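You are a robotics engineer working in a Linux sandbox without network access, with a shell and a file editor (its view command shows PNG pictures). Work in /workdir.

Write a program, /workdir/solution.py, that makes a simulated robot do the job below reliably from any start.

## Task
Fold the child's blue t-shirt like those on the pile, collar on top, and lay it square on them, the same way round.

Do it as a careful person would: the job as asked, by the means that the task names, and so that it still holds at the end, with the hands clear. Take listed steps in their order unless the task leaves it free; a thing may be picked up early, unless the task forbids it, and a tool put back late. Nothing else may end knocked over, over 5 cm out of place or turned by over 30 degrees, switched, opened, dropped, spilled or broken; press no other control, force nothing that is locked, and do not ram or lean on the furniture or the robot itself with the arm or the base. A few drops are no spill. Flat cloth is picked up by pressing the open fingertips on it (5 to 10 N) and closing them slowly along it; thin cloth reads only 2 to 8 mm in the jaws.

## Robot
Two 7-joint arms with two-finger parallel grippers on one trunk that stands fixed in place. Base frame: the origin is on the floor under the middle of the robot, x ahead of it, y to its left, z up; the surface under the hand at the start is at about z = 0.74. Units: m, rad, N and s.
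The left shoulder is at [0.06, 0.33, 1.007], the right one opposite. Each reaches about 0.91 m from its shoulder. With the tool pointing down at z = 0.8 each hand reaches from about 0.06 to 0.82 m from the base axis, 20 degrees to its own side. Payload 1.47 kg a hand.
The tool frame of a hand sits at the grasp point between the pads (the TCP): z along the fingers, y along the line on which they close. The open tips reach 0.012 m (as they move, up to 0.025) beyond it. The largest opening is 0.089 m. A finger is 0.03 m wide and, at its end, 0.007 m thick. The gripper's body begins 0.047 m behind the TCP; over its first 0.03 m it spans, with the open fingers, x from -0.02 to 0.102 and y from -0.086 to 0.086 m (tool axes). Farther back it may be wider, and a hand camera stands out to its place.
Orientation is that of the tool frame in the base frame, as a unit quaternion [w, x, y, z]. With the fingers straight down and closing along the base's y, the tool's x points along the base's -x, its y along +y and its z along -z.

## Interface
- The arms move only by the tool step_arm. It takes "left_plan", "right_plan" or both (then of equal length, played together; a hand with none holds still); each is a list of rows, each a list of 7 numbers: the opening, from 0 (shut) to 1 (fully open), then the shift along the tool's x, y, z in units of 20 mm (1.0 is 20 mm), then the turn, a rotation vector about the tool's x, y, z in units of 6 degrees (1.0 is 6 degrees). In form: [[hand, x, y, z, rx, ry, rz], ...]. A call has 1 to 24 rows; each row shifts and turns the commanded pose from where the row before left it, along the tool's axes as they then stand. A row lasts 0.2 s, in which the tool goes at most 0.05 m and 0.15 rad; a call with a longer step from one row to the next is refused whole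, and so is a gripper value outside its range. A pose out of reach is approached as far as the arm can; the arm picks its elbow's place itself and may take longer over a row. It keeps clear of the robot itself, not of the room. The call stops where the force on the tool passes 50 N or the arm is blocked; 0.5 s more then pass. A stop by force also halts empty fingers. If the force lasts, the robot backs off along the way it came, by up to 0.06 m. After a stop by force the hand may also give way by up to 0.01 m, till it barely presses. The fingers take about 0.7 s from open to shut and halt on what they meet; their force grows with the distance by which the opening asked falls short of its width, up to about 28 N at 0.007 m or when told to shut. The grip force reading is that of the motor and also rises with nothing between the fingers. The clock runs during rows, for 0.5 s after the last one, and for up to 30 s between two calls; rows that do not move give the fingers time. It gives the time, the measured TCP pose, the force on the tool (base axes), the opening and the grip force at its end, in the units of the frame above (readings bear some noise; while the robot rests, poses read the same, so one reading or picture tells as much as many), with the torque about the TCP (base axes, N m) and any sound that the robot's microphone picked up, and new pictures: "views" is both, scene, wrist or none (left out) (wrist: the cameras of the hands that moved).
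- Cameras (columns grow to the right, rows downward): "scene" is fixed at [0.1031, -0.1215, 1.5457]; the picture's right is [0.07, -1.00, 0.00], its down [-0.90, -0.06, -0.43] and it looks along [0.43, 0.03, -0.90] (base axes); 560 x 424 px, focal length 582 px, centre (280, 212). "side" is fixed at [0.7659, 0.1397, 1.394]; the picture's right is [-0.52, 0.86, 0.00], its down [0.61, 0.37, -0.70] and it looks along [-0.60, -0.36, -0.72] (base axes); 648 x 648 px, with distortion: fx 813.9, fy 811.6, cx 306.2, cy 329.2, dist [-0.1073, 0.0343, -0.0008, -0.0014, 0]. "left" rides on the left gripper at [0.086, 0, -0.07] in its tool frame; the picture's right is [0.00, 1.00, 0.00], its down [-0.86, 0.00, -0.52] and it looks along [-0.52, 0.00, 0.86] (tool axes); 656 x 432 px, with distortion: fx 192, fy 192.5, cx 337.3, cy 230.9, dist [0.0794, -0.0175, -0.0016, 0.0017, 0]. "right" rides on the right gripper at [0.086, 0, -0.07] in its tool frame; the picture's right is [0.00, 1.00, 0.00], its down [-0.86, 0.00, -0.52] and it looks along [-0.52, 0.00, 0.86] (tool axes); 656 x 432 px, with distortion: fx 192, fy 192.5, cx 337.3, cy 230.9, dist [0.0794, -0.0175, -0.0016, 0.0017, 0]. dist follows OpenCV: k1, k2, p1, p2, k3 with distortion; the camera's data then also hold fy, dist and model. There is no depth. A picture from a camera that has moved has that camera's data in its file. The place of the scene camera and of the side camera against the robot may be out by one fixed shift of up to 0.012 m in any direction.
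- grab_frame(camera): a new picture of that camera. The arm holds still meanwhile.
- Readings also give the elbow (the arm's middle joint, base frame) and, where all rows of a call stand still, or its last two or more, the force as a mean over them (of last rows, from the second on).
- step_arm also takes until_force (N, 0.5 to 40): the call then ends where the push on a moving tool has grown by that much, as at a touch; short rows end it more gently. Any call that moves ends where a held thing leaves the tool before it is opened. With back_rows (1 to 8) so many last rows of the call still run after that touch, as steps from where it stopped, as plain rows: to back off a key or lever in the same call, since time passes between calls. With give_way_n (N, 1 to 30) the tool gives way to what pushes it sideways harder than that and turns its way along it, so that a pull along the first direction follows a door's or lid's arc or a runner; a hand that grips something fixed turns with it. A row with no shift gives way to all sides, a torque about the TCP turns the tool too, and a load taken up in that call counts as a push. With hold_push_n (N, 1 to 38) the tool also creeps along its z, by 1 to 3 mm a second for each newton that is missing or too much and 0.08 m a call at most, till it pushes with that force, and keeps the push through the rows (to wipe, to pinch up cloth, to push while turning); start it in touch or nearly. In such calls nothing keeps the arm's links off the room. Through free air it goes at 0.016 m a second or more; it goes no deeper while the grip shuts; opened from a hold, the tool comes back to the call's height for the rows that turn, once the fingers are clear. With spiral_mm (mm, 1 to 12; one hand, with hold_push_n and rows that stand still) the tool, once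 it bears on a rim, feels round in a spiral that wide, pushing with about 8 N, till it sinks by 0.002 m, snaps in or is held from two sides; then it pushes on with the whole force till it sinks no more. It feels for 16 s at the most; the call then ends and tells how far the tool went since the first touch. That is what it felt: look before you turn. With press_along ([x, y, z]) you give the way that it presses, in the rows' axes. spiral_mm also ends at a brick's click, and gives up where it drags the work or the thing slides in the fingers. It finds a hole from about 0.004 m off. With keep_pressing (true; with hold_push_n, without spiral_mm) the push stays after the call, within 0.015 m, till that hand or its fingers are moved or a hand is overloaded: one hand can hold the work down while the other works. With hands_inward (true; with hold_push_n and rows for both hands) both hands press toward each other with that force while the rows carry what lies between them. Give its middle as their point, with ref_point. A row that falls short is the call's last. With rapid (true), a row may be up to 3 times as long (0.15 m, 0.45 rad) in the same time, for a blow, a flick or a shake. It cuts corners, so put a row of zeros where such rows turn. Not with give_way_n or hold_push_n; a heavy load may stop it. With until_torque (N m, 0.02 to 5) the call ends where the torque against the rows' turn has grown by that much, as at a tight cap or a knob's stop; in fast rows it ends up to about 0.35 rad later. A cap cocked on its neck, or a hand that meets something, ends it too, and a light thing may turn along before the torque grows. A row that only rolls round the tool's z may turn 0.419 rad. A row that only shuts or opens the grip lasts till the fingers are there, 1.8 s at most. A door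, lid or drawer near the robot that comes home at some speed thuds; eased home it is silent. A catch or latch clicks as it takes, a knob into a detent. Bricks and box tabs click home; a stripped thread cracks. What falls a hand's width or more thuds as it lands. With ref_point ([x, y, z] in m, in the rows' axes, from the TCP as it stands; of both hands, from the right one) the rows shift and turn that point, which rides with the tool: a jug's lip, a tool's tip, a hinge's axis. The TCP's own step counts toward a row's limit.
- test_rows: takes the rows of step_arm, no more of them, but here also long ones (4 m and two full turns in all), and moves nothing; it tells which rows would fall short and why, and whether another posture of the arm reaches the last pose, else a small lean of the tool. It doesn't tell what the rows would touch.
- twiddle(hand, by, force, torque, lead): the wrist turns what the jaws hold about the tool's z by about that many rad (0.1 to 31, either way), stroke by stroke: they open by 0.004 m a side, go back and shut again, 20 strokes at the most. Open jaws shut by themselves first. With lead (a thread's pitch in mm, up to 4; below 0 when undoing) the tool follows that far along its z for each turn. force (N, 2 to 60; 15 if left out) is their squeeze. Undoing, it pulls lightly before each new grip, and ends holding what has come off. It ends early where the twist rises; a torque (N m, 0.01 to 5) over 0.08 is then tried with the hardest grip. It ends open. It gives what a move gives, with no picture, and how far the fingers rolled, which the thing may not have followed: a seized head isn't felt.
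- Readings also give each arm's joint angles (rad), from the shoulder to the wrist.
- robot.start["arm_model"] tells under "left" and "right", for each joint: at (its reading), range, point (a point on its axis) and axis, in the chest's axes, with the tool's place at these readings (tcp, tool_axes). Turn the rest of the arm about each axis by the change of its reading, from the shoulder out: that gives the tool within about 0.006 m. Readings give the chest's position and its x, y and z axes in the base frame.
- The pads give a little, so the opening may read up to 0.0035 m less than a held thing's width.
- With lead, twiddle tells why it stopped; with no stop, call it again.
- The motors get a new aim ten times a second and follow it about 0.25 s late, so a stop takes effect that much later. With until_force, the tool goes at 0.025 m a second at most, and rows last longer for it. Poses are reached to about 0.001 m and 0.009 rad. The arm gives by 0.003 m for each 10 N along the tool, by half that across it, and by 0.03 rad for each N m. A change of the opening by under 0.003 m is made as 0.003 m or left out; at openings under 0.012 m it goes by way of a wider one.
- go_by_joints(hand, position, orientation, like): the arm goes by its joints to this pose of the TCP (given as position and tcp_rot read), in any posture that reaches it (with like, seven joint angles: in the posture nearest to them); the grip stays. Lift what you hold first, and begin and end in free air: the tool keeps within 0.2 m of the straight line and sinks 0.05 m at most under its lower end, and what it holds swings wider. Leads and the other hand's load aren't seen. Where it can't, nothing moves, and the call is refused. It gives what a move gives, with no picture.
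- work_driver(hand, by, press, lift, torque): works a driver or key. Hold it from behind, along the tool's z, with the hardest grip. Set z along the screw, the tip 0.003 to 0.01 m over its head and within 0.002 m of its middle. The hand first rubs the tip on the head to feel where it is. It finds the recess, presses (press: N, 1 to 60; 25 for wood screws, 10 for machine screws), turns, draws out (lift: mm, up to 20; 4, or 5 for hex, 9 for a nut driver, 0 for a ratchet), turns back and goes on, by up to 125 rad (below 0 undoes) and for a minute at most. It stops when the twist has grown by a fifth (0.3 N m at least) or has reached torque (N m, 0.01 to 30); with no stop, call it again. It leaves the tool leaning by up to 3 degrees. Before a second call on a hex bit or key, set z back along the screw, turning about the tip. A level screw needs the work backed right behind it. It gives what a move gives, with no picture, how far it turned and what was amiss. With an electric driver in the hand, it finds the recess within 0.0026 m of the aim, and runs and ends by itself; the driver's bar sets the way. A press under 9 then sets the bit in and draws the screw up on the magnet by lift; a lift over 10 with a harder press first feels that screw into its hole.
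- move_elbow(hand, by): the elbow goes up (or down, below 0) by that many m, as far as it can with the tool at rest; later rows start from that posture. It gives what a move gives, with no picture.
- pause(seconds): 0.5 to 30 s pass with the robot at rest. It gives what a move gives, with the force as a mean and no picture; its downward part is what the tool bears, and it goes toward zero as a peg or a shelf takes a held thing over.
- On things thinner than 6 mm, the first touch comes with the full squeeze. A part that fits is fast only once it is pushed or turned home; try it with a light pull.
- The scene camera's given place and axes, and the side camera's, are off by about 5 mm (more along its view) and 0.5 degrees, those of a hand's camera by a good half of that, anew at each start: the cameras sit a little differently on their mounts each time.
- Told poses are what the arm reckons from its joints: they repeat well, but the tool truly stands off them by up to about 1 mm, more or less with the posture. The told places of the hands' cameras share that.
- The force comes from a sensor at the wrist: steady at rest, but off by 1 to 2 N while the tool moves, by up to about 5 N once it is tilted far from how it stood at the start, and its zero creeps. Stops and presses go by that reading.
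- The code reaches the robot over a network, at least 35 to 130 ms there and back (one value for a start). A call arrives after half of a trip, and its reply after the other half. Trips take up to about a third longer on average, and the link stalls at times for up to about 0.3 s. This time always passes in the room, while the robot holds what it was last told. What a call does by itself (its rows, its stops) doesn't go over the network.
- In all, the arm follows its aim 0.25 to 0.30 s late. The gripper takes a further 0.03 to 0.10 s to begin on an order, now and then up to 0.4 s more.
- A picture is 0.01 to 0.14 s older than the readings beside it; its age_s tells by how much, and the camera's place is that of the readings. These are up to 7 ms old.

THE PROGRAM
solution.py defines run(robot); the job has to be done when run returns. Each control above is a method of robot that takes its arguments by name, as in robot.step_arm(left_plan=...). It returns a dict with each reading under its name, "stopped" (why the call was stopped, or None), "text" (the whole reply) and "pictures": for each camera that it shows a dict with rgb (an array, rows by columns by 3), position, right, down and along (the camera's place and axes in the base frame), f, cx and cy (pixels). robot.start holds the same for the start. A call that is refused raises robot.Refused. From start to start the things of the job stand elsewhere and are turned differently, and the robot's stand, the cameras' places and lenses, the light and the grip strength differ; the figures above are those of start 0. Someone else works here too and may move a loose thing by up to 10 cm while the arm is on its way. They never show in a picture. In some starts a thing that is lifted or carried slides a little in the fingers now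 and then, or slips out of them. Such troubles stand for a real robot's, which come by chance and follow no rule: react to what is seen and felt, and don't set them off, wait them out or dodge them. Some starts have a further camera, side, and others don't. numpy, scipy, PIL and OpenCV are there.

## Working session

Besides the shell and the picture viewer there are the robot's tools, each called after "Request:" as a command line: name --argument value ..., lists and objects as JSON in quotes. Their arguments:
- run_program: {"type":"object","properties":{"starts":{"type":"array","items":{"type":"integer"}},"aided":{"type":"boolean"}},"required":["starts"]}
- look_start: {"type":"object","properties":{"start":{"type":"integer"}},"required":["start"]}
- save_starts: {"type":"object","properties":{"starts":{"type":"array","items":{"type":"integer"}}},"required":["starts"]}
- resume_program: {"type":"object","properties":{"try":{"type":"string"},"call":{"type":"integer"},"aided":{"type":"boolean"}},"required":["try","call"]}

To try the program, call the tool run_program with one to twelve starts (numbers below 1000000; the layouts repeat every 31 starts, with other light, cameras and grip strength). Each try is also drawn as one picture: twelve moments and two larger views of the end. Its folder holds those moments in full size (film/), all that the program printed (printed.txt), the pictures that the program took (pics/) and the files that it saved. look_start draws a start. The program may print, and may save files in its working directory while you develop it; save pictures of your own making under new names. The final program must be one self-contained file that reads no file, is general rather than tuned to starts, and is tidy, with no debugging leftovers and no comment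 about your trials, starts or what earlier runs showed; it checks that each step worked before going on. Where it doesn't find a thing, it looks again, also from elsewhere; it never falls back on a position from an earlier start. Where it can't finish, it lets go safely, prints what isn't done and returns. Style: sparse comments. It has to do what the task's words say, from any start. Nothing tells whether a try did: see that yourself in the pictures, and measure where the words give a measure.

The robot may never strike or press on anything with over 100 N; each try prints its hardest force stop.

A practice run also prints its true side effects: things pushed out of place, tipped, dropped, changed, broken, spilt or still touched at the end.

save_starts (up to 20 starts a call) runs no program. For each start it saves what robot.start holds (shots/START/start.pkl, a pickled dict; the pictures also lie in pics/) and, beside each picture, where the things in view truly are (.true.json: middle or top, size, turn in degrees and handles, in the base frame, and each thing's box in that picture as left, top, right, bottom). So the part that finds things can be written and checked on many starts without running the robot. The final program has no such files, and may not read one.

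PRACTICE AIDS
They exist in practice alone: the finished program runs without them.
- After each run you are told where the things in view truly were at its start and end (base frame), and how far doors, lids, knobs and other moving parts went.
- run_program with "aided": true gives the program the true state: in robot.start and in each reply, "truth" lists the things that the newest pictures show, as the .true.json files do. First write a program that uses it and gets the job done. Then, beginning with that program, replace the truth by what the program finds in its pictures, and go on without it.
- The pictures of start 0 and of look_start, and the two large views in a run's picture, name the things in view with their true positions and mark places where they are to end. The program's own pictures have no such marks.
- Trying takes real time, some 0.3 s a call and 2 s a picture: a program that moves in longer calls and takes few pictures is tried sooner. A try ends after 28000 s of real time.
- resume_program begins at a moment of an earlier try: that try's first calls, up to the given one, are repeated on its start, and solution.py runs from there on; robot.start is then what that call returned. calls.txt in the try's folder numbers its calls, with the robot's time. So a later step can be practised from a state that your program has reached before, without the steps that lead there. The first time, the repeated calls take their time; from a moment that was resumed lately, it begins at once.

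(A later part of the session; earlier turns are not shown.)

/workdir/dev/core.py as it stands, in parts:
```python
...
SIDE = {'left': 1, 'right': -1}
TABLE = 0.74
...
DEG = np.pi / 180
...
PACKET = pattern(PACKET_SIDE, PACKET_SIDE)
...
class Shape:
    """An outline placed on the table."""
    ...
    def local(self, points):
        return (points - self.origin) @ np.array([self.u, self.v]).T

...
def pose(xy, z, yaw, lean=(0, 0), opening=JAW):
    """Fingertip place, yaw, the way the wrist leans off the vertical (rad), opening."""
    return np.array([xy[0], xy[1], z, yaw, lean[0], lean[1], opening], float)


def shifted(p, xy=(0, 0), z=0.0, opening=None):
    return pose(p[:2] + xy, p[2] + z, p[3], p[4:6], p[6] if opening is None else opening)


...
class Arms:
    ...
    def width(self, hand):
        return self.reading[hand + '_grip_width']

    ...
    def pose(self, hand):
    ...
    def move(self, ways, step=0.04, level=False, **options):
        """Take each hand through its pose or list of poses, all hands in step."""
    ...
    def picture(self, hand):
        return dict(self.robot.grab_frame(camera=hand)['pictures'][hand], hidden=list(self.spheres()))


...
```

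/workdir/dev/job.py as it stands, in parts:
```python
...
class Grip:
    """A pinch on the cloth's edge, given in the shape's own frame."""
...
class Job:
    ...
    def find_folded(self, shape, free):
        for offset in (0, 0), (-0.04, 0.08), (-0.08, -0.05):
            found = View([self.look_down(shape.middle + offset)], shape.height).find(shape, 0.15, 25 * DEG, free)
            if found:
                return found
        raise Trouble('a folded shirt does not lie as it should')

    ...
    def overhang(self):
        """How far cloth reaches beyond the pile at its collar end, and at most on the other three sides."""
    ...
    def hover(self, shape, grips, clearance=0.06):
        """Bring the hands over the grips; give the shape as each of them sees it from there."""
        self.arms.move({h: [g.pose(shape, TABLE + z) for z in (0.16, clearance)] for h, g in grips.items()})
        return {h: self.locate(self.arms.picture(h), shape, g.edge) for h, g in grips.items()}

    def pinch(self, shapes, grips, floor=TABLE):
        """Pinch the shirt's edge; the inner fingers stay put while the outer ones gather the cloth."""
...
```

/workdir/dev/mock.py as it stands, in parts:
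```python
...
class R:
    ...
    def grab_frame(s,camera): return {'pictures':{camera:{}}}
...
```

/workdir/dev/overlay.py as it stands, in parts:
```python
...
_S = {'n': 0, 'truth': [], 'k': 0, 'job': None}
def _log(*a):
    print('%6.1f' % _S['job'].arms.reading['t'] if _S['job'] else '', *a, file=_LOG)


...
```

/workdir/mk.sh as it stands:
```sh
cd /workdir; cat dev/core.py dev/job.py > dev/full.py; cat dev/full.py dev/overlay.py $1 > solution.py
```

Request:
run_program --starts '[55,56,57,58,59,60,61,62,63,64,65,66]' --aided true

```text
start 55: the program ran to its end; ended at 175 s after 105 calls; force stops 0; side effects: none; picture: runs/037_start55/film.png
truly, at the start (base frame, m): small blue t-shirt middle [0.476, 0.043, 0.742], its own corners (two of the hem, then the upper outer ends) [[0.269, -0.153, 0.742], [0.224, 0.177, 0.742], [0.556, 0.308, 0.743], [0.623, -0.192, 0.743]], the middle of its top edge [0.677, 0.07, 0.742], 100% lying open; folded blue t-shirt middle [0.405, -0.435, 0.771], turned -61.0 degrees; folded blue t-shirt middle [0.411, -0.431, 0.75], turned -64.0 degrees
truly, at the end (base frame, m): small blue t-shirt middle [0.409, -0.44, 0.794], its own corners (two of the hem, then the upper outer ends) [[0.467, -0.359, 0.791], [0.508, -0.436, 0.791], [0.428, -0.408, 0.787], [0.45, -0.451, 0.798]], the middle of its top edge [0.511, -0.396, 0.783], 28% lying open; folded blue t-shirt middle [0.404, -0.435, 0.771], turned -61.0 degrees; folded blue t-shirt middle [0.411, -0.431, 0.75], turned -64.0 degrees; wash basket middle [0.62, 0.56, 0.782], turned -90.0 degrees

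start 56: the program ran to its end; ended at 169 s after 100 calls; force stops 0; side effects: none; picture: runs/037_start56/film.png
truly, at the start (base frame, m): small blue t-shirt middle [0.532, -0.091, 0.742], its own corners (two of the hem, then the upper outer ends) [[0.303, -0.261, 0.742], [0.298, 0.072, 0.742], [0.643, 0.163, 0.743], [0.651, -0.341, 0.743]], the middle of its top edge [0.735, -0.088, 0.742], 100% lying open; folded blue t-shirt middle [0.385, -0.538, 0.771], turned -97.0 degrees; folded blue t-shirt middle [0.395, -0.542, 0.75], turned -99.0 degrees
truly, at the end (base frame, m): small blue t-shirt middle [0.372, -0.536, 0.793], its own corners (two of the hem, then the upper outer ends) [[0.473, -0.512, 0.791], [0.458, -0.582, 0.792], [0.404, -0.568, 0.789], [0.383, -0.591, 0.795]], the middle of its top edge [0.482, -0.545, 0.786], 27% lying open; folded blue t-shirt middle [0.385, -0.538, 0.771], turned -97.0 degrees; folded blue t-shirt middle [0.395, -0.542, 0.75], turned -99.0 degrees; wash basket middle [0.62, 0.46, 0.782], turned -90.0 degrees

start 57: the program ran to its end; ended at 169 s after 104 calls; force stops 0; side effects: none; picture: runs/037_start57/film.png
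truly, at the start (base frame, m): small blue t-shirt middle [0.537, 0.142, 0.742], its own corners (two of the hem, then the upper outer ends) [[0.324, -0.048, 0.742], [0.29, 0.283, 0.742], [0.625, 0.404, 0.743], [0.677, -0.098, 0.743]], the middle of its top edge [0.739, 0.162, 0.742], 100% lying open; folded blue t-shirt middle [0.381, -0.264, 0.771], turned -85.0 degrees; folded blue t-shirt middle [0.393, -0.257, 0.75], turned -88.0 degrees
truly, at the end (base frame, m): small blue t-shirt middle [0.37, -0.268, 0.793], its own corners (two of the hem, then the upper outer ends) [[0.464, -0.231, 0.791], [0.463, -0.297, 0.791], [0.411, -0.241, 0.789], [0.386, -0.311, 0.798]], the middle of its top edge [0.481, -0.268, 0.783], 28% lying open; folded blue t-shirt middle [0.381, -0.264, 0.771], turned -85.0 degrees; folded blue t-shirt middle [0.393, -0.257, 0.75], turned -88.0 degrees

start 58: the program ran to its end; ended at 145 s after 113 calls; force stops 0; side effects: none; picture: runs/037_start58/film.png
truly, at the start (base frame, m): small blue t-shirt middle [0.478, 0.157, 0.742], its own corners (two of the hem, then the upper outer ends) [[0.275, -0.043, 0.742], [0.224, 0.286, 0.742], [0.552, 0.424, 0.743], [0.631, -0.075, 0.743]], the middle of its top edge [0.678, 0.188, 0.742], 100% lying open; folded blue t-shirt middle [0.459, -0.285, 0.771], turned -104.0 degrees; folded blue t-shirt middle [0.468, -0.285, 0.75], turned -107.0 degrees
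truly, at the end (base frame, m): small blue t-shirt middle [0.451, 0.016, 0.747], its own corners (two of the hem, then the upper outer ends) [[0.231, -0.037, 0.757], [0.234, 0.03, 0.758], [0.57, -0.006, 0.753], [0.541, 0.074, 0.752]], the middle of its top edge [0.643, 0.051, 0.742], 51% lying open; folded blue t-shirt middle [0.459, -0.285, 0.771], turned -104.0 degrees; folded blue t-shirt middle [0.468, -0.285, 0.75], turned -107.0 degrees
Looking again: the shirt does not lie as it should
Looking again: the shirt does not lie as it should
Looking again: the shirt does not lie as it should
Looking again: the shirt does not lie as it should
Looking again: the shirt does not lie as it should
Looking again: the shirt does not lie as it should
Not done: folding the shirt

start 59: the program ran to its end; ended at 161 s after 96 calls; force stops 0; side effects: none; picture: runs/037_start59/film.png
truly, at the start (base frame, m): small blue t-shirt middle [0.459, 0.065, 0.742], its own corners (two of the hem, then the upper outer ends) [[0.229, -0.104, 0.742], [0.226, 0.229, 0.742], [0.571, 0.319, 0.743], [0.576, -0.186, 0.743]], the middle of its top edge [0.662, 0.067, 0.742], 100% lying open; folded blue t-shirt middle [0.399, -0.439, 0.771], turned -79.0 degrees; folded blue t-shirt middle [0.41, -0.427, 0.75], turned -82.0 degrees
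truly, at the end (base frame, m): small blue t-shirt middle [0.391, -0.439, 0.794], its own corners (two of the hem, then the upper outer ends) [[0.477, -0.387, 0.791], [0.483, -0.452, 0.791], [0.421, -0.405, 0.786], [0.424, -0.479, 0.795]], the middle of its top edge [0.5, -0.42, 0.783], 27% lying open; folded blue t-shirt middle [0.399, -0.439, 0.771], turned -79.0 degrees; folded blue t-shirt middle [0.41, -0.427, 0.75], turned -82.0 degrees; wash basket middle [0.62, 0.56, 0.782], turned -90.0 degrees

start 60: the program ran to its end; ended at 177 s after 105 calls; force stops 0; side effects: none; picture: runs/037_start60/film.png
truly, at the start (base frame, m): small blue t-shirt middle [0.544, 0.075, 0.742], its own corners (two of the hem, then the upper outer ends) [[0.325, -0.108, 0.742], [0.301, 0.224, 0.742], [0.64, 0.335, 0.743], [0.677, -0.169, 0.743]], the middle of its top edge [0.746, 0.089, 0.742], 100% lying open; folded blue t-shirt middle [0.455, -0.367, 0.771], turned -87.0 degrees; folded blue t-shirt middle [0.466, -0.361, 0.75], turned -90.0 degrees
truly, at the end (base frame, m): small blue t-shirt middle [0.446, -0.374, 0.795], its own corners (two of the hem, then the upper outer ends) [[0.543, -0.352, 0.792], [0.528, -0.411, 0.793], [0.473, -0.44, 0.79], [0.485, -0.328, 0.791]], the middle of its top edge [0.556, -0.384, 0.783], 27% lying open; folded blue t-shirt middle [0.455, -0.367, 0.771], turned -87.0 degrees; folded blue t-shirt middle [0.466, -0.361, 0.75], turned -90.0 degrees

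start 61: the program ran to its end; ended at 177 s after 104 calls; force stops 0; side effects: none; picture: runs/037_start61/film.png
truly, at the start (base frame, m): small blue t-shirt middle [0.491, 0.049, 0.742], its own corners (two of the hem, then the upper outer ends) [[0.307, -0.169, 0.742], [0.226, 0.154, 0.742], [0.54, 0.321, 0.742], [0.664, -0.168, 0.743]], the middle of its top edge [0.688, 0.098, 0.742], 100% lying open; folded blue t-shirt middle [0.442, -0.443, 0.771], turned -110.0 degrees; folded blue t-shirt middle [0.452, -0.44, 0.75], turned -113.0 degrees; wash basket middle [0.62, 0.56, 0.782], turned -90.0 degrees
truly, at the end (base frame, m): small blue t-shirt middle [0.442, -0.444, 0.793], its own corners (two of the hem, then the upper outer ends) [[0.546, -0.434, 0.79], [0.512, -0.517, 0.793], [0.483, -0.423, 0.788], [0.441, -0.462, 0.799]], the middle of its top edge [0.54, -0.49, 0.784], 28% lying open; folded blue t-shirt middle [0.442, -0.443, 0.771], turned -110.0 degrees; folded blue t-shirt middle [0.452, -0.44, 0.75], turned -113.0 degrees; wash basket middle [0.62, 0.56, 0.782], turned -90.0 degrees

start 62: the program ran to its end; ended at 172 s after 103 calls; force stops 0; side effects: none; picture: runs/037_start62/film.png
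truly, at the start (base frame, m): small blue t-shirt middle [0.481, -0.068, 0.742], its own corners (two of the hem, then the upper outer ends) [[0.235, -0.212, 0.742], [0.266, 0.119, 0.742], [0.619, 0.172, 0.743], [0.572, -0.33, 0.743]], the middle of its top edge [0.683, -0.087, 0.742], 100% lying open; folded blue t-shirt middle [0.36, -0.483, 0.771], turned -100.0 degrees; folded blue t-shirt middle [0.37, -0.486, 0.75], turned -103.0 degrees
truly, at the end (base frame, m): small blue t-shirt middle [0.347, -0.478, 0.793], its own corners (two of the hem, then the upper outer ends) [[0.443, -0.441, 0.791], [0.436, -0.533, 0.791], [0.407, -0.506, 0.788], [0.338, -0.485, 0.788]], the middle of its top edge [0.459, -0.485, 0.783], 29% lying open; folded blue t-shirt middle [0.36, -0.483, 0.771], turned -100.0 degrees; folded blue t-shirt middle [0.37, -0.486, 0.75], turned -103.0 degrees

start 63: the program ran to its end; ended at 151 s after 98 calls; force stops 0; side effects: none; picture: runs/037_start63/film.png
truly, at the start (base frame, m): small blue t-shirt middle [0.465, 0.03, 0.742], its own corners (two of the hem, then the upper outer ends) [[0.239, -0.143, 0.742], [0.228, 0.189, 0.742], [0.572, 0.286, 0.743], [0.587, -0.218, 0.743]], the middle of its top edge [0.668, 0.037, 0.742], 100% lying open; folded blue t-shirt middle [0.468, -0.451, 0.771], turned -57.0 degrees; folded blue t-shirt middle [0.473, -0.445, 0.75], turned -59.0 degrees
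truly, at the end (base frame, m): small blue t-shirt middle [0.454, -0.454, 0.794], its own corners (two of the hem, then the upper outer ends) [[0.505, -0.372, 0.791], [0.557, -0.441, 0.79], [0.466, -0.435, 0.786], [0.449, -0.466, 0.8]], the middle of its top edge [0.55, -0.393, 0.783], 28% lying open; folded blue t-shirt middle [0.463, -0.454, 0.771], turned -56.0 degrees; folded blue t-shirt middle [0.468, -0.449, 0.75], turned -59.0 degrees; wash basket middle [0.62, 0.56, 0.782], turned -90.0 degrees

start 64: the program ran to its end; ended at 163 s after 103 calls; force stops 0; side effects: none; picture: runs/037_start64/film.png
truly, at the start (base frame, m): small blue t-shirt middle [0.477, 0.035, 0.742], its own corners (two of the hem, then the upper outer ends) [[0.265, -0.155, 0.742], [0.229, 0.176, 0.742], [0.564, 0.298, 0.743], [0.618, -0.204, 0.743]], the middle of its top edge [0.679, 0.056, 0.742], 100% lying open; folded blue t-shirt middle [0.496, -0.427, 0.771], turned -56.0 degrees; folded blue t-shirt middle [0.501, -0.421, 0.75], turned -59.0 degrees
truly, at the end (base frame, m): small blue t-shirt middle [0.491, -0.429, 0.793], its own corners (two of the hem, then the upper outer ends) [[0.54, -0.344, 0.791], [0.585, -0.412, 0.79], [0.5, -0.37, 0.791], [0.543, -0.447, 0.795]], the middle of its top edge [0.588, -0.364, 0.783], 28% lying open; folded blue t-shirt middle [0.496, -0.427, 0.771], turned -56.0 degrees; folded blue t-shirt middle [0.501, -0.421, 0.75], turned -59.0 degrees; wash basket middle [0.62, 0.56, 0.782], turned -90.0 degrees

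start 65: the program ran to its end; ended at 171 s after 105 calls; force stops 0; side effects: none; picture: runs/037_start65/film.png
truly, at the start (base frame, m): small blue t-shirt middle [0.507, 0.058, 0.742], its own corners (two of the hem, then the upper outer ends) [[0.247, -0.06, 0.742], [0.312, 0.267, 0.742], [0.669, 0.283, 0.743], [0.57, -0.212, 0.743]], the middle of its top edge [0.706, 0.018, 0.742], 100% lying open; folded blue t-shirt middle [0.394, -0.376, 0.771], turned -79.0 degrees; folded blue t-shirt middle [0.404, -0.364, 0.75], turned -81.0 degrees
truly, at the end (base frame, m): small blue t-shirt middle [0.379, -0.38, 0.793], its own corners (two of the hem, then the upper outer ends) [[0.459, -0.33, 0.791], [0.468, -0.388, 0.791], [0.407, -0.324, 0.791], [0.413, -0.417, 0.794]], the middle of its top edge [0.493, -0.358, 0.783], 28% lying open; folded blue t-shirt middle [0.394, -0.376, 0.771], turned -79.0 degrees; folded blue t-shirt middle [0.404, -0.364, 0.75], turned -81.0 degrees; wash basket middle [0.62, 0.56, 0.782], turned -90.0 degrees

start 66: the program ran to its end; ended at 155 s after 95 calls; force stops 0; side effects: none; picture: runs/037_start66/film.png
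truly, at the start (base frame, m): small blue t-shirt middle [0.466, -0.029, 0.742], its own corners (two of the hem, then the upper outer ends) [[0.232, -0.191, 0.742], [0.237, 0.141, 0.742], [0.585, 0.221, 0.743], [0.577, -0.283, 0.743]], the middle of its top edge [0.669, -0.032, 0.742], 100% lying open; folded blue t-shirt middle [0.432, -0.464, 0.771], turned -86.0 degrees; folded blue t-shirt middle [0.445, -0.458, 0.75], turned -89.0 degrees
truly, at the end (base frame, m): small blue t-shirt middle [0.425, -0.464, 0.794], its own corners (two of the hem, then the upper outer ends) [[0.517, -0.418, 0.792], [0.52, -0.497, 0.791], [0.463, -0.468, 0.786], [0.437, -0.417, 0.791]], the middle of its top edge [0.533, -0.453, 0.785], 28% lying open; folded blue t-shirt middle [0.432, -0.464, 0.771], turned -86.0 degrees; folded blue t-shirt middle [0.445, -0.458, 0.75], turned -89.0 degrees; wash basket middle [0.62, 0.51, 0.782], turned -90.0 degrees
```

```bash
cd /workdir; python dev/meas.py 037; grep -h -E 'inplace|overhang|CIP' runs/037*/log.txt | cut -c1-150 | sed -E 's/^ *[0-9.]+ +//; s/\([^)]*\) [-0-9.]+ size//' | sort -k4,4 -s | awk '{$2="";$3=""; print}' | head -60; sed -n 1,60p runs/037_start58/log.txt | grep -v ' T own' | cut -c1-190 | tail -32; cd dev; python g3.py 037
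```

```text
55    strip hem 186 sh [-92, 92] own [-33, 30] top 25 | pack W 189 L 214 over 32 neckv  -5 top 42 | end -107,-87  -95, 85   98,-112  107, 85 neck 112,-18 top 32
56    strip hem 183 sh [-82, 92] own [-32, 31] top 21 | pack W 190 L 210 over 22 neckv  -3 top 34 | end -113,-77 -112, 97   87,-89   88, 95 neck  97,  5 top 32
57    strip hem 173 sh [-82, 92] own [-30, 24] top 24 | pack W 189 L 213 over 26 neckv  -6 top 38 | end -120,-81 -102, 94   79,-111   92, 87 neck  99,-13 top 32
58    strip hem 183 sh [-88, 98] own [-29, 29] top 23 |
59    strip hem 173 sh [-91, 91] own [-30, 30] top 30 | pack W 191 L 213 over 25 neckv   1 top 34 | end -110,-82 -111, 92   95,-91   95, 94 neck 103, -1 top 31
60    strip hem 175 sh [-87, 99] own [-29, 28] top 24 | pack W 187 L 210 over 28 neckv  -8 top 37 | end -118,-71  -88, 95   66,-116  108, 62 neck 100,-22 top 37
61    strip hem 195 sh [-92, 92] own [-46, 36] top 23 | pack W 198 L 212 over 25 neckv   5 top 36 | end -105,-88  -96, 93   98,-100  102, 96 neck 108,-11 top 33
62    strip hem 208 sh [-91, 97] own [-48, 52] top 24 | pack W 195 L 211 over 23 neckv  11 top 43 | end  -95,-102 -124, 81   93,-87   74,112 neck  98, 15 top 38
63    strip hem 202 sh [-92, 92] own [-45, 50] top 25 | pack W 190 L 218 over 31 neckv   4 top 35 | end  -99,-82 -108, 92   92,-93   87,105 neck 106,  2 top 37
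64    strip hem 188 sh [-92, 92] own [-35, 36] top 21 | pack W 190 L 219 over 33 neckv   4 top 31 | end -103,-81 -110, 83  100,-94   96, 94 neck 112,  1 top 36
65    strip hem 173 sh [-90, 90] own [-30, 22] top 29 | pack W 190 L 217 over 34 neckv   3 top 32 | end -114,-89 -119, 84   92,-93   87, 90 neck 101, -1 top 33
66    strip hem 182 sh [-82, 99] own [-30, 29] top 23 | pack W 189 L 216 over 29 neckv -11 top 33 | end -107,-85 -104, 89   93,-96   89, 97 neck 102,  4 top 34
overhang  
overhang  
overhang  
overhang  
overhang  
overhang  
overhang  
overhang  
overhang  
overhang  
overhang  
inplace   0.216 0.186 h 0.755 [0.0, 0.26, 0.27, 0.29, 0.27]
inplace   0.217 0.179 h 0.768 [0.0, 0.2, 0.3, 0.42, 0.31]
inplace   0.217 0.179 h 0.765 [0.0, 0.29, 0.27, 0.32, 0.36]
inplace   0.217 0.179 h 0.771 [0.0, 0.23, 0.27, 0.37, 0.34]
inplace   0.217 0.180 h 0.771 [0.0, 0.23, 0.28, 0.48, 0.33]
inplace   0.217 0.179 h 0.771 [0.0, 0.31, 0.26, 0.31, 0.36]
inplace   0.218 0.180 h 0.768 [0.0, 0.44, 0.26, 0.23, 0.46]
inplace   0.218 0.185 h 0.755 [0.0, 0.26, 0.27, 0.29, 0.3]
inplace   0.218 0.180 h 0.768 [0.0, 0.34, 0.26, 0.33, 0.32]
inplace   0.219 0.188 h 0.755 [0.0, 0.26, 0.27, 0.29, 0.28]
inplace   0.219 0.180 h 0.765 [0.0, 0.26, 0.28, 0.33, 0.33]
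inplace   0.220 0.185 h 0.755 [0.0, 0.25, 0.28, 0.3, 0.27]
inplace   0.220 0.196 h 0.755 [0.0, 0.27, 0.29, 0.27, 0.28]
inplace   0.220 0.182 h 0.765 [0.0, 0.23, 0.29, 0.43, 0.34]
inplace   0.220 0.181 h 0.768 [0.0, 0.3, 0.31, 0.2, 0.48]
inplace   0.221 0.204 h 0.755 [0.0, 0.25, 0.31, 0.29, 0.21]
inplace   0.222 0.199 h 0.755 [0.0, 0.24, 0.3, 0.29, 0.25]
inplace   0.222 0.183 h 0.762 [0.0, 0.37, 0.27, 0.19, 0.51]
inplace   0.223 0.189 h 0.755 [0.0, 0.25, 0.29, 0.27, 0.3]
inplace   0.223 0.192 h 0.755 [0.0, 0.26, 0.29, 0.29, 0.28]
inplace   0.223 0.188 h 0.755 [0.0, 0.25, 0.29, 0.29, 0.3]
inplace   0.224 0.186 h 0.755 [0.0, 0.24, 0.29, 0.28, 0.3]
inplace   0.442 0.183 h 0.742 [0.0, 0.16, 0.14, 0.37, 0.35]
inplace   0.444 0.185 h 0.742 [0.0, 0.15, 0.15, 0.37, 0.36]
inplace   0.444 0.183 h 0.742 [0.0, 0.15, 0.15, 0.36, 0.37]
inplace   0.445 0.186 h 0.742 [0.0, 0.16, 0.14, 0.37, 0.35]
inplace   0.445 0.182 h 0.742 [0.0, 0.15, 0.17, 0.28, 0.36]
inplace   0.446 0.183 h 0.742 [0.0, 0.16, 0.16, 0.34, 0.37]
inplace   0.446 0.186 h 0.742 [0.0, 0.15, 0.15, 0.39, 0.36]
inplace   0.449 0.185 h 0.742 [0.0, 0.15, 0.15, 0.38, 0.34]
inplace   0.449 0.184 h 0.742 [0.0, 0.15, 0.15, 0.37, 0.33]
  49.9       call 33 l tip [0.555, 0.419, 0.742] F [-1.3, -0.1, 3.9] w 0.0396 j3 0.1 r tip [0.243, 0.278, 0.742] F [-0.1, 0.1, 2.7] w 0.0357 j3 0.6 
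  51.3       call 34 l tip [0.555, 0.419, 0.742] F [-2.0, 0.7, 5.8] w 0.0396 j3 0.1 r tip [0.242, 0.279, 0.741] F [-0.6, 0.4, 6.0] w 0.0361 j3 0.6 
  51.3    fit 13 pics [16] (0.252 0.125) 9.1 size 0.445 0.355 h 0.742 mis [0.022, 0.001, 0.0] 
  51.3    fit 14 pics [17] (0.249 0.121) 9.1 size 0.445 0.355 h 0.742 mis [0.03, 0.002, 0.001] 
  54.3       call 37 l tip [0.555, 0.401, 0.742] F [0.3, 1.7, 5.9] w 0.0021 j3 0.1 r tip [0.245, 0.263, 0.741] F [-0.1, 1.6, 6.0] w 0.0053 j3 0.6 
  55.4       call 38 l tip [0.556, 0.387, 0.796] F [0.2, -0.3, 0.0] w 0.0021 j3 0.1 r tip [0.246, 0.257, 0.762] F [0.2, 0.1, 0.1] w 0.0053 j3 0.7 
  58.2       call 39 l tip [0.596, 0.156, 0.752] F [-0.3, -0.1, 0.9] w 0.0021 j3 0.1 r tip [0.258, 0.175, 0.751] F [0.2, 0.0, 0.3] w 0.0053 j3 0.7 
  64.5    fit 15 pics [18, 19] (0.247 0.125) 9.8 size 0.445 0.186 h 0.742 mis [0.058, 0.0, 0.0] 
  64.5   shirt (0.247 0.125) 9.8 size 0.445 0.186 h 0.742
  64.5 > fold_across
  64.5 > slide left
  68.8    inplace pic 20 (0.247 0.125) 9.8 size 0.445 0.186 h 0.742 [0.0, 0.16, 0.14, 0.37, 0.35]
  72.1       call 48 l tip [0.428, 0.156, 0.73] F [-1.6, 1.0, 8.8] w 0.0892 j3 0.4 
  74.1       call 49 l tip [0.408, 0.0, 0.73] F [0.0, 2.3, 8.3] w 0.0892 j3 0.4 
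  79.1    fit 16 pics [21, 22] (0.217 -0.012) 8.5 size 0.445 0.186 h 0.742 mis [0.207, 0.107, 0.058] NO MATCH
  81.8    fit 17 pics [23, 24] (0.217 -0.012) 8.4 size 0.445 0.186 h 0.742 mis [0.226, 0.134, 0.084] NO MATCH
  84.7    fit 18 pics [25, 26] (0.219 -0.012) 8.8 size 0.445 0.186 h 0.742 mis [0.218, 0.127, 0.072] NO MATCH
  84.7 !! find_shirt the shirt does not lie as it should
  84.7 ['left_joint angles: [0.372, -0.332, 0.298, 2.058, -0.051, 1.218, 0.675]', 'right_joint angles: [-0.168, -0.663, 0.168, 2.318, 0.112, 1.248, -0.047]']
  84.7 !! fold_across the shirt does not lie as it should
  84.7 ['left_joint angles: [0.372, -0.332, 0.298, 2.058, -0.051, 1.218, 0.675]', 'right_joint angles: [-0.168, -0.663, 0.168, 2.318, 0.112, 1.248, -0.047]']
  84.7 > let_go
  89.6    fit 19 pics [27, 28] (0.217 -0.012) 8.5 size 0.445 0.186 h 0.742 mis [0.211, 0.108, 0.058] NO MATCH
  89.6    fit 21 pics [27, 28] (0.233 -0.057) -6.9 size 0.445 0.514 h 0.742 mis [0.383, 0.324, 0.284] NO MATCH
  92.1    fit 22 pics [29, 30] (0.217 -0.012) 8.4 size 0.445 0.186 h 0.742 mis [0.222, 0.13, 0.08] NO MATCH
  92.1    fit 23 pics [29, 30] (0.216 -0.012) 8.3 size 0.445 0.355 h 0.742 mis [0.322, 0.266, 0.237] NO MATCH
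  92.1    fit 24 pics [29, 30] (0.229 -0.037) -9.9 size 0.446 0.503 h 0.742 mis [0.374, 0.316, 0.282] NO MATCH
  96.1    fit 25 pics [31, 32] (0.220 -0.012) 8.7 size 0.445 0.186 h 0.742 mis [0.217, 0.121, 0.065] NO MATCH
  96.1    fit 26 pics [31, 32] (0.219 -0.012) 8.8 size 0.445 0.355 h 0.742 mis [0.319, 0.268, 0.241] NO MATCH
  96.1    fit 27 pics [31, 32] (0.220 -0.049) -11.5 size 0.453 0.564 h 0.742 mis [0.384, 0.319, 0.263] NO MATCH
  96.1 !! find_shirt the shirt does not lie as it should
  96.1 ['left_joint angles: [0.41, -0.319, 0.26, 2.044, -0.056, 1.227, 0.684]', 'right_joint angles: [-0.244, -0.672, 0.216, 2.316, 0.157, 1.26, -0.091]']
```

View /workdir/runs/037_start58/film.png

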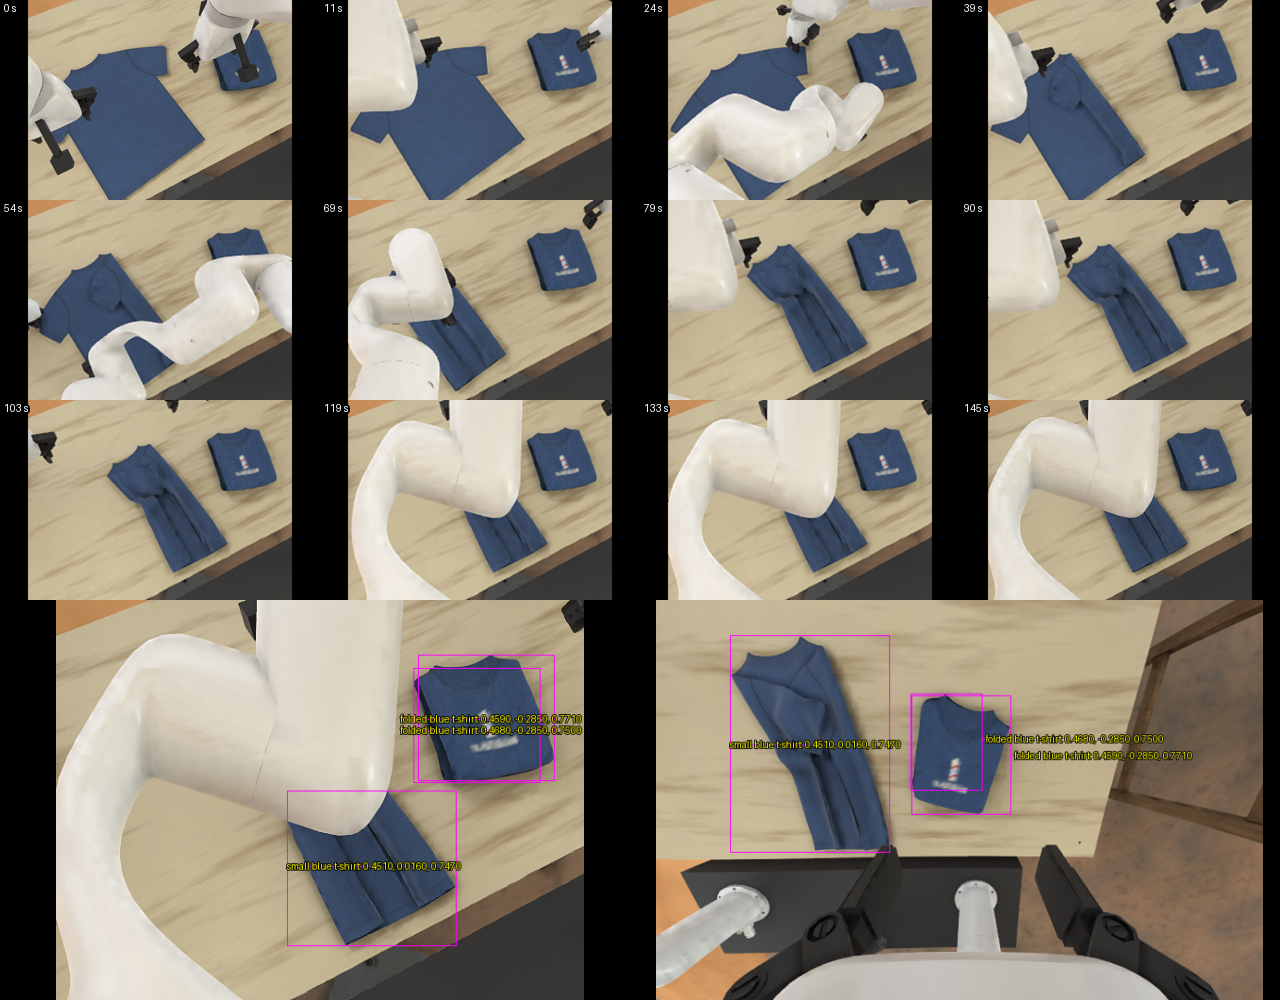

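```bash
cd /workdir/dev && python g3.py 037 55 56 57 59 60 61 62 63 64 65; grep -h overhang ../runs/037*/log.txt | tr '\n' ';'
```

```text
 175.3    overhang 0.011 0.023; 168.8    overhang 0.001 0.007; 168.5    overhang 0.001 0.024; 160.9    overhang 0.001 0.008; 176.4    overhang 0.007 0.025; 176.7    overhang 0.007 0.014; 171.5    overhang 0.001 0.018; 151.3    overhang -0.001 0.013; 162.7    overhang 0.003 0.008; 170.8    overhang -0.000 0.009; 154.9    overhang 0.004 0.011;
```

View /workdir/out/m.png

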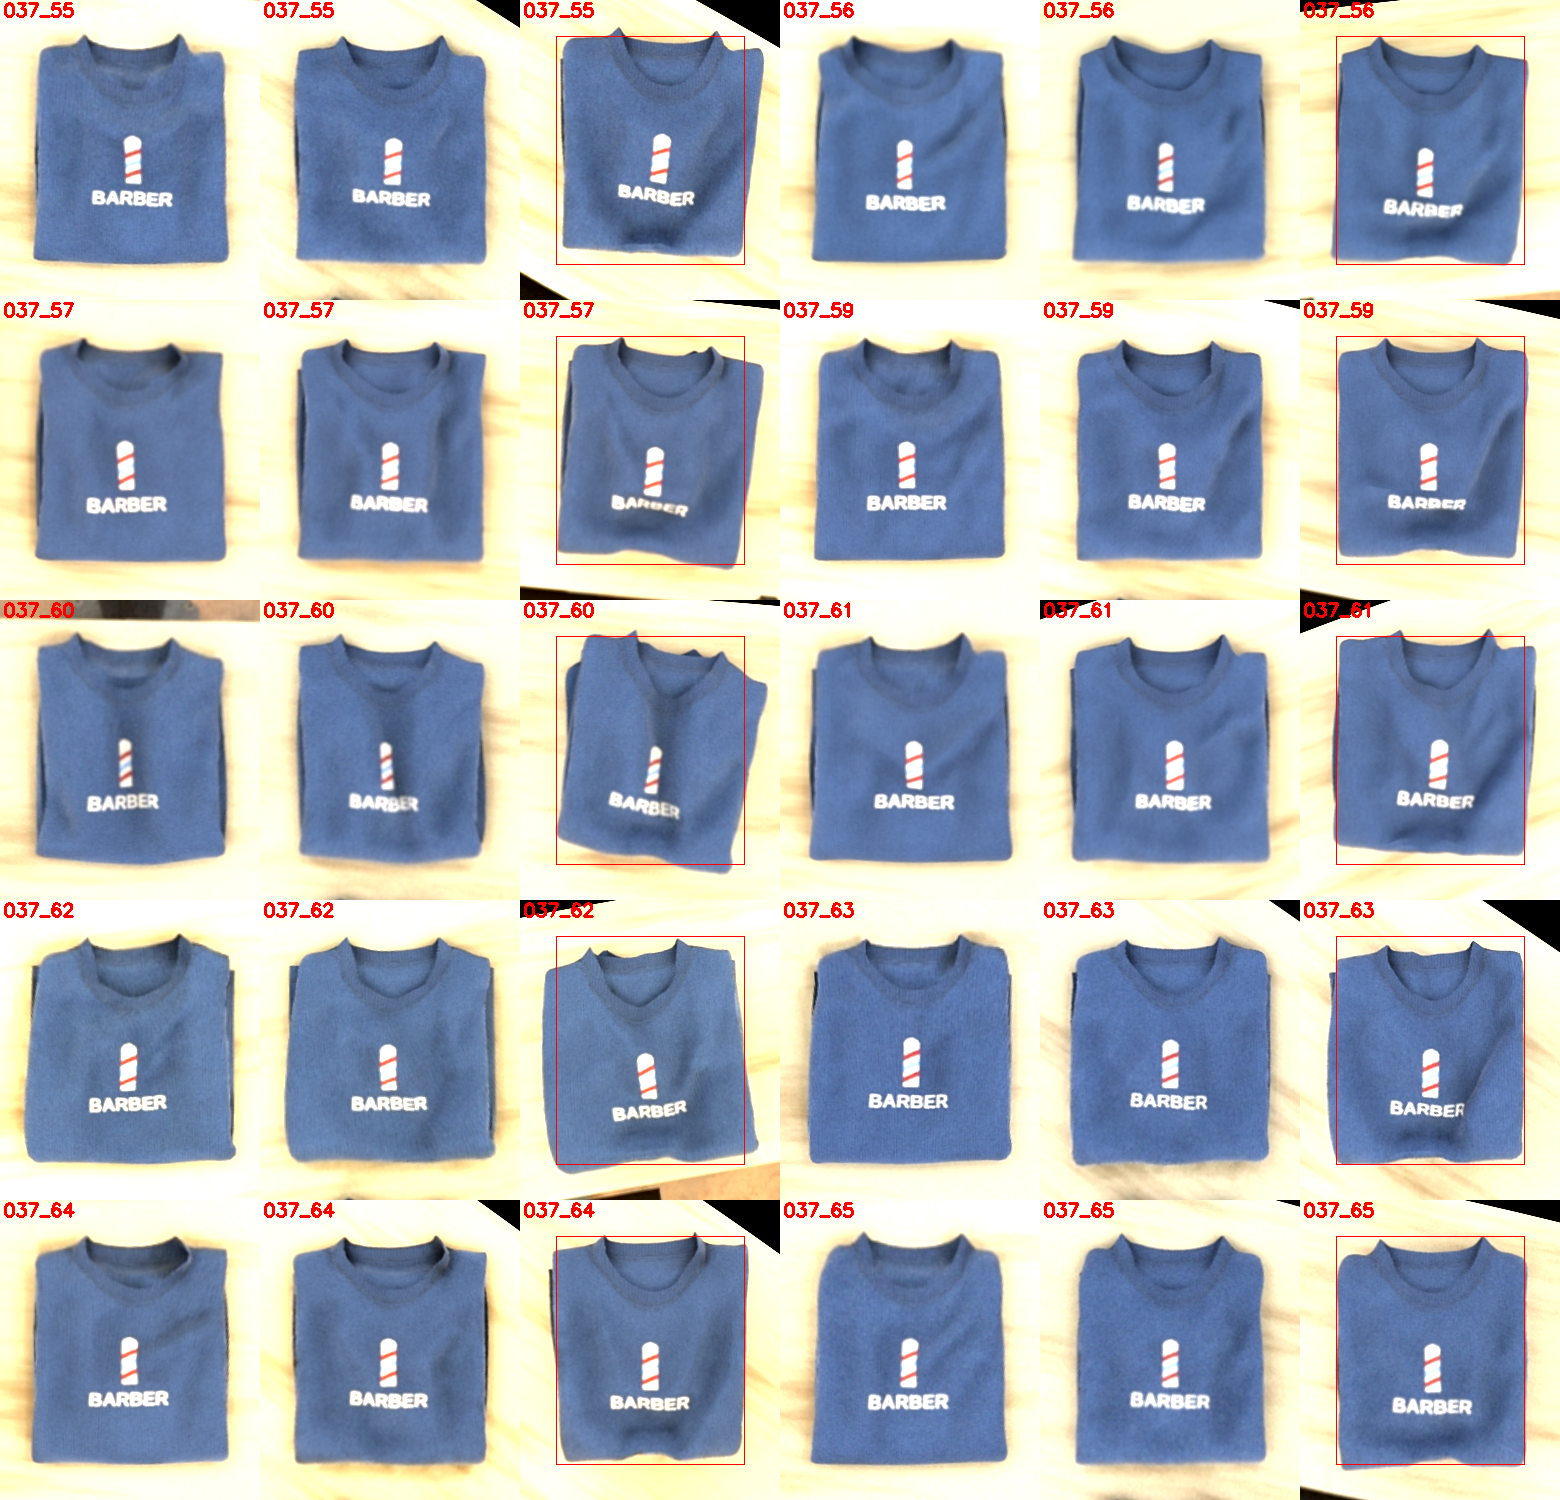

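```bash
cd /workdir && for s in 55 57 60 62; do grep -E '^ *[0-9.]+ +(pile|packet) |> draw' runs/037_start$s/log.txt | tail -3 | cut -c1-100; grep -E 'call' runs/037_start$s/log.txt | tail -3 | cut -c1-100; tail -16 runs/037_start$s/calls.txt | tr '\n' ';'; echo; done
cat > dev/t1.py <<'EOF'
def setup(robot, pile, packet):
    j = Job(robot); _S['job'] = j
    j.pile = Shape(PACKET, np.array(pile[:2]), pile[2] * DEG, np.array([0.218 / 0.22, 1]), 0.769)
    j.packet = Shape(PACKET, np.array(packet[:2]), packet[2] * DEG, np.ones(2), 0.755)
    return j

def snap(j, *cams):
    for c in cams:
        j.arms.picture(c) if c in SIDE else j.arms.robot.grab_frame(camera=c)

def state(j, tag=''):
    j.arms.picture('right')
    for t in _S['truth']:
        if 'neck' in t:
            L = lambda p: np.round(j.pile.local(np.array(p)[..., :2]) * 1000).astype(int).tolist()
            c = np.array(t['corners']); c = c[np.argsort(j.pile.local(c[:, :2])[:, 0])]
            _log('  ST', tag, 'hand', L(j.arms.pose('right')), 'w %.4f' % j.arms.width('right'), 'centre', L(t['centre']), 'neck', L(t['neck']), int((t['neck'][2] - TABLE) * 1000), 'hem', L(t['own_corners'][:2]), 'cor', L(c))

COURSE = [(0.25, 0.03, 20), (0.2, 0.06, 25), (0.15, 0.075, 30), (0.1, 0.075, 30), (0.05, 0.06, 30), (0.007, 0.04, 30), (-0.01, 0.02, 30), (0, 0.015, 30)]

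def pull(j, dv=0.0, bite=0.031, course=COURSE, steps=True, du=0.005):
    arms, pile = j.arms, j.pile
    packet = j.find_folded(j.packet, 5); state(j, 'staged')
    grip = Grip((-0.11, dv), np.pi, -1.5 * np.pi, bite, 10 * DEG)
    packet = j.hover(packet, {'right': grip}, 0.09)['right']
    j.pinch({'right': packet}, {'right': grip}); state(j, 'pinched')
    u, v = packet.local(arms.pose('right')[:2])
    end = pile.origin + (u + du) * pile.u + v * pile.v
    way = [pose(end + u * pile.u, pile.height + 0.013 + z, pile.angle + grip.yaw, -lean * DEG * pile.u, 0) for u, z, lean in course]
    for p in (way if steps else [way]):
        arms.move({'right': p}, 0.025); state(j)
    p = arms.pose('right')
    arms.move({'right': [shifted(p, -pile.u * back, z, opening) for back, z, opening in
                         ((0.004, 0, 0.022), (0.012, 0, 0.04), (0.024, 0.01, 0.04), (0.036, 0.03, 0.04), (0.04, 0.09, 0.04))]})
    j.overhang(); state(j, 'end')

S60 = (0.455, -0.367, 3), (0.72, -0.355, 3)
S57 = (0.381, -0.264, 5), (0.65, -0.24, 5)
S62 = (0.36, -0.483, -10), (0.625, -0.53, -10)
S55 = (0.405, -0.435, 29), (0.64, -0.305, 29)
EOF
cat > dev/t.py <<'EOF'
def trial(robot):
    pull(setup(robot, *S60))
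EOF
sh mk.sh "dev/t1.py dev/t.py"
```

```text
 151.3   pile (0.404 -0.438) 29.3 size 0.218 0.180 h 0.768
 155.0   packet (0.639 -0.304) 31.6 size 0.220 0.188 h 0.755
 159.0 > draw_onto_pile
 162.6       call 95 r tip [0.552, -0.355, 0.744] F [-2.2, -0.6, 6.1] w 0.0407 j3 -0.5 
 165.5       call 97 r tip [0.568, -0.345, 0.743] F [-1.9, -0.7, 4.6] w 0.0071 j3 -0.4 
 170.0       call 98 r tip [0.332, -0.477, 0.795] F [-0.9, -0.3, -0.2] w 0.0069 j3 -0.8 
90 148.5 s step_arm;91 151.3 s step_arm;92 151.4 s grab_frame;93 155.0 s step_arm;94 155.1 s grab_frame;95 159.0 s step_arm;96 159.2 s grab_frame;97 159.6 s grab_frame;98 161.2 s step_arm;99 162.6 s step_arm;100 162.8 s grab_frame;101 165.5 s step_arm;102 170.0 s step_arm;103 171.8 s step_arm;104 175.3 s step_arm;105 175.4 s grab_frame;
 147.2   pile (0.383 -0.262) 5.2 size 0.219 0.180 h 0.765
 149.6   packet (0.659 -0.232) 6.6 size 0.216 0.184 h 0.755
 153.3 > draw_onto_pile
 156.5       call 95 r tip [0.56, -0.245, 0.743] F [-2.1, -0.6, 4.9] w 0.0420 j3 -0.5 
 159.1       call 97 r tip [0.579, -0.242, 0.743] F [-1.8, -0.2, 4.9] w 0.0079 j3 -0.5 
 163.5       call 98 r tip [0.303, -0.269, 0.791] F [-0.9, -0.2, 1.6] w 0.0067 j3 -0.7 
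89 144.9 s step_arm;90 147.2 s step_arm;91 147.2 s grab_frame;92 149.6 s step_arm;93 149.7 s grab_frame;94 153.3 s step_arm;95 153.3 s grab_frame;96 153.6 s grab_frame;97 155.1 s step_arm;98 156.5 s step_arm;99 156.5 s grab_frame;100 159.1 s step_arm;101 163.5 s step_arm;102 165.3 s step_arm;103 168.5 s step_arm;104 168.5 s grab_frame;
 150.9   pile (0.454 -0.364) 3.3 size 0.217 0.179 h 0.771
 154.3   packet (0.725 -0.338) 6.7 size 0.216 0.183 h 0.755
 158.8 > draw_onto_pile
 163.7       call 95 r tip [0.631, -0.354, 0.743] F [-1.7, 1.2, 6.0] w 0.0415 j3 -0.8 
 166.5       call 97 r tip [0.65, -0.352, 0.743] F [-1.8, -0.2, 5.9] w 0.0073 j3 -0.8 
 171.2       call 98 r tip [0.375, -0.368, 0.798] F [0.2, 0.2, 1.2] w 0.0067 j3 -2.2 
90 150.9 s step_arm;91 151.0 s grab_frame;92 154.3 s step_arm;93 154.4 s grab_frame;94 158.8 s step_arm;95 158.9 s grab_frame;96 159.3 s grab_frame;97 160.8 s step_arm;98 162.3 s step_arm;99 163.7 s step_arm;100 163.8 s grab_frame;101 166.5 s step_arm;102 171.2 s step_arm;103 173.2 s step_arm;104 176.4 s step_arm;105 176.5 s grab_frame;
 147.0   pile (0.359 -0.478) -10.1 size 0.220 0.182 h 0.765
 150.5   packet (0.627 -0.512) -8.7 size 0.217 0.205 h 0.755
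 155.6 > draw_onto_pile
 158.9       call 94 r tip [0.535, -0.497, 0.743] F [-2.3, 0.7, 7.1] w 0.0421 j3 -1.0 
 161.6       call 96 r tip [0.554, -0.5, 0.743] F [-1.6, 0.3, 4.5] w 0.0071 j3 -0.9 
 166.2       call 97 r tip [0.279, -0.463, 0.791] F [-0.3, 0.2, 0.1] w 0.0069 j3 -2.4 
88 143.9 s step_arm;89 147.0 s step_arm;90 147.1 s grab_frame;91 150.5 s step_arm;92 150.7 s grab_frame;93 155.6 s step_arm;94 155.7 s grab_frame;95 156.0 s grab_frame;96 157.5 s step_arm;97 158.9 s step_arm;98 158.9 s grab_frame;99 161.6 s step_arm;100 166.2 s step_arm;101 168.0 s step_arm;102 171.5 s step_arm;103 171.6 s grab_frame;
```

Request:
resume_program --try "037_start60" --call 93 --aided true

```text
start 60: the program ran to its end; ended at 183 s after 31 calls; force stops 0; side effects: none; picture: runs/038_start60/film.png
truly, at the start (base frame, m): small blue t-shirt middle [0.544, 0.075, 0.742], its own corners (two of the hem, then the upper outer ends) [[0.325, -0.108, 0.742], [0.301, 0.224, 0.742], [0.64, 0.335, 0.743], [0.677, -0.169, 0.743]], the middle of its top edge [0.746, 0.089, 0.742], 100% lying open; folded blue t-shirt middle [0.455, -0.367, 0.771], turned -87.0 degrees; folded blue t-shirt middle [0.466, -0.361, 0.75], turned -90.0 degrees
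truly, at the end (base frame, m): small blue t-shirt middle [0.452, -0.366, 0.795], its own corners (two of the hem, then the upper outer ends) [[0.543, -0.332, 0.792], [0.541, -0.394, 0.792], [0.49, -0.43, 0.79], [0.483, -0.316, 0.791]], the middle of its top edge [0.565, -0.36, 0.787], 26% lying open; folded blue t-shirt middle [0.455, -0.367, 0.771], turned -87.0 degrees; folded blue t-shirt middle [0.466, -0.361, 0.75], turned -90.0 degrees; wash basket middle [0.67, 0.56, 0.782], turned -90.0 degrees
```

```bash
cd /workdir && grep -h -E ' ST |overh' runs/038*/log.txt | cut -c1-220; for d in runs/037_start* runs/031_start* runs/026_start*; do echo -n "${d##*start}:$(grep ' call ' $d/log.txt | tail -2 | sed -E 's/.* w 0.00([0-9]+).*/\1/' | tr '\n' '>') "; done
```

```text
 155.4   ST staged hand [203, 0] w 0.0885 centre [263, 12] neck [374, 25] 2 hem [[351, 49], [348, -16]] cor [[161, 98], [172, -83], [365, -74], [365, 104]]
 166.7   ST pinched hand [196, 7] w 0.0075 centre [266, 12] neck [375, 25] 2 hem [[352, 49], [350, -16]] cor [[163, 94], [172, -72], [366, 103], [367, -73]]
 168.2   ST  hand [178, 0] w 0.0073 centre [238, 5] neck [344, 18] 2 hem [[321, 41], [318, -24]] cor [[137, 80], [147, -72], [332, 97], [333, -83]]
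 169.6   ST  hand [129, 1] w 0.0073 centre [175, 2] neck [278, 8] 2 hem [[252, 34], [246, -31]] cor [[82, 74], [90, -67], [259, -92], [267, 90]]
 171.1   ST  hand [78, 1] w 0.0073 centre [124, 1] neck [223, 5] 2 hem [[197, 32], [189, -32]] cor [[32, 73], [40, -66], [199, -92], [218, 87]]
 172.3   ST  hand [29, 1] w 0.0073 centre [88, 0] neck [179, 1] 2 hem [[161, 29], [156, -32]] cor [[-7, 79], [3, -75], [160, -97], [186, 79]]
 173.6   ST  hand [-21, 1] w 0.0073 centre [48, 0] neck [138, 1] 18 hem [[135, 31], [130, -35]] cor [[-49, 82], [-45, -76], [132, -98], [153, 80]]
 175.0   ST  hand [-65, 0] w 0.0073 centre [8, 1] neck [118, 2] 39 hem [[101, 32], [94, -33]] cor [[-88, 88], [-84, -79], [100, -96], [114, 84]]
 176.2   ST  hand [-81, 1] w 0.0073 centre [-3, 1] neck [110, 1] 47 hem [[90, 29], [83, -31]] cor [[-101, -78], [-97, 93], [90, -94], [94, 92]]
 177.3   ST  hand [-71, 1] w 0.0073 centre [-2, 1] neck [110, 1] 47 hem [[90, 30], [84, -31]] cor [[-101, -75], [-97, 91], [91, -95], [94, 92]]
 182.5    overhang 0.007 0.004
 182.5   ST end hand [-62, 3] w 0.0887 centre [-3, 1] neck [110, 1] 47 hem [[90, 30], [84, -31]] cor [[-101, -78], [-97, 93], [91, -95], [94, 92]]
55:71>69> 56:81>73> 57:79>67> 58:  72.1       call 48 l tip [0.428, 0.156, 0.73] F [-1.6, 1.0, 8.8] w 0.0892 j3 0.4 >  74.1       call 49 l tip [0.408, 0.0, 0.73] F [0.0, 2.3, 8.3] w 0.0892 j3 0.4 > 59:80>77> 60:73>67> 61:55>47> 62:71>69> 63:72>60> 64:47>43> 65:84>72> 66:77>35> 43:69>39> 44:68>40> 45:72>36> 46:86>72> 47:75>48> 48:65>35> 49:85>36> 50:84>71> 51:73>66> 52:73>59> 53:67>41> 54:82>65> 31:88>76> 32:79>76> 33:72>64> 34:72>68> 35:73>67> 36:69>39> 37:72>40> 38:80>67> 39:68>56> 40:41>41> 41:56>52> 42:71>40> 
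```

```bash
cd /workdir && cat > dev/t.py <<'EOF'
def trial(robot):
    pull(setup(robot, *S60), steps=False)
EOF
sh mk.sh "dev/t1.py dev/t.py"
```

```text
(no output)
```

Request:
resume_program --try "037_start60" --call 93 --aided true

```text
start 60: the program ran to its end; ended at 177 s after 17 calls; force stops 0; side effects: none; picture: runs/039_start60/film.png
truly, at the start (base frame, m): small blue t-shirt middle [0.544, 0.075, 0.742], its own corners (two of the hem, then the upper outer ends) [[0.325, -0.108, 0.742], [0.301, 0.224, 0.742], [0.64, 0.335, 0.743], [0.677, -0.169, 0.743]], the middle of its top edge [0.746, 0.089, 0.742], 100% lying open; folded blue t-shirt middle [0.455, -0.367, 0.771], turned -87.0 degrees; folded blue t-shirt middle [0.466, -0.361, 0.75], turned -90.0 degrees
truly, at the end (base frame, m): small blue t-shirt middle [0.455, -0.371, 0.795], its own corners (two of the hem, then the upper outer ends) [[0.549, -0.345, 0.791], [0.54, -0.406, 0.792], [0.486, -0.437, 0.79], [0.49, -0.324, 0.791]], the middle of its top edge [0.566, -0.374, 0.783], 27% lying open; folded blue t-shirt middle [0.455, -0.367, 0.771], turned -87.0 degrees; folded blue t-shirt middle [0.466, -0.361, 0.75], turned -90.0 degrees; wash basket middle [0.67, 0.56, 0.782], turned -90.0 degrees
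```

```bash
cd /workdir && grep -h -E ' ST |overh' runs/039*/log.txt | cut -c1-220
```

```text
 155.4   ST staged hand [203, 1] w 0.0885 centre [263, 12] neck [374, 25] 2 hem [[351, 49], [348, -16]] cor [[161, 98], [172, -83], [365, -74], [365, 104]]
 166.8   ST pinched hand [195, 5] w 0.0075 centre [266, 12] neck [375, 25] 2 hem [[351, 49], [350, -16]] cor [[162, 94], [173, -73], [365, 102], [367, -73]]
 171.4   ST  hand [-72, -1] w 0.0073 centre [1, -4] neck [110, -13] 43 hem [[95, 17], [83, -43]] cor [[-103, -74], [-86, 93], [83, -108], [104, 80]]
 176.7    overhang 0.010 0.015
 176.7   ST end hand [-62, 3] w 0.0887 centre [0, -4] neck [110, -13] 43 hem [[95, 17], [83, -43]] cor [[-105, -76], [-86, 95], [83, -108], [104, 79]]
```

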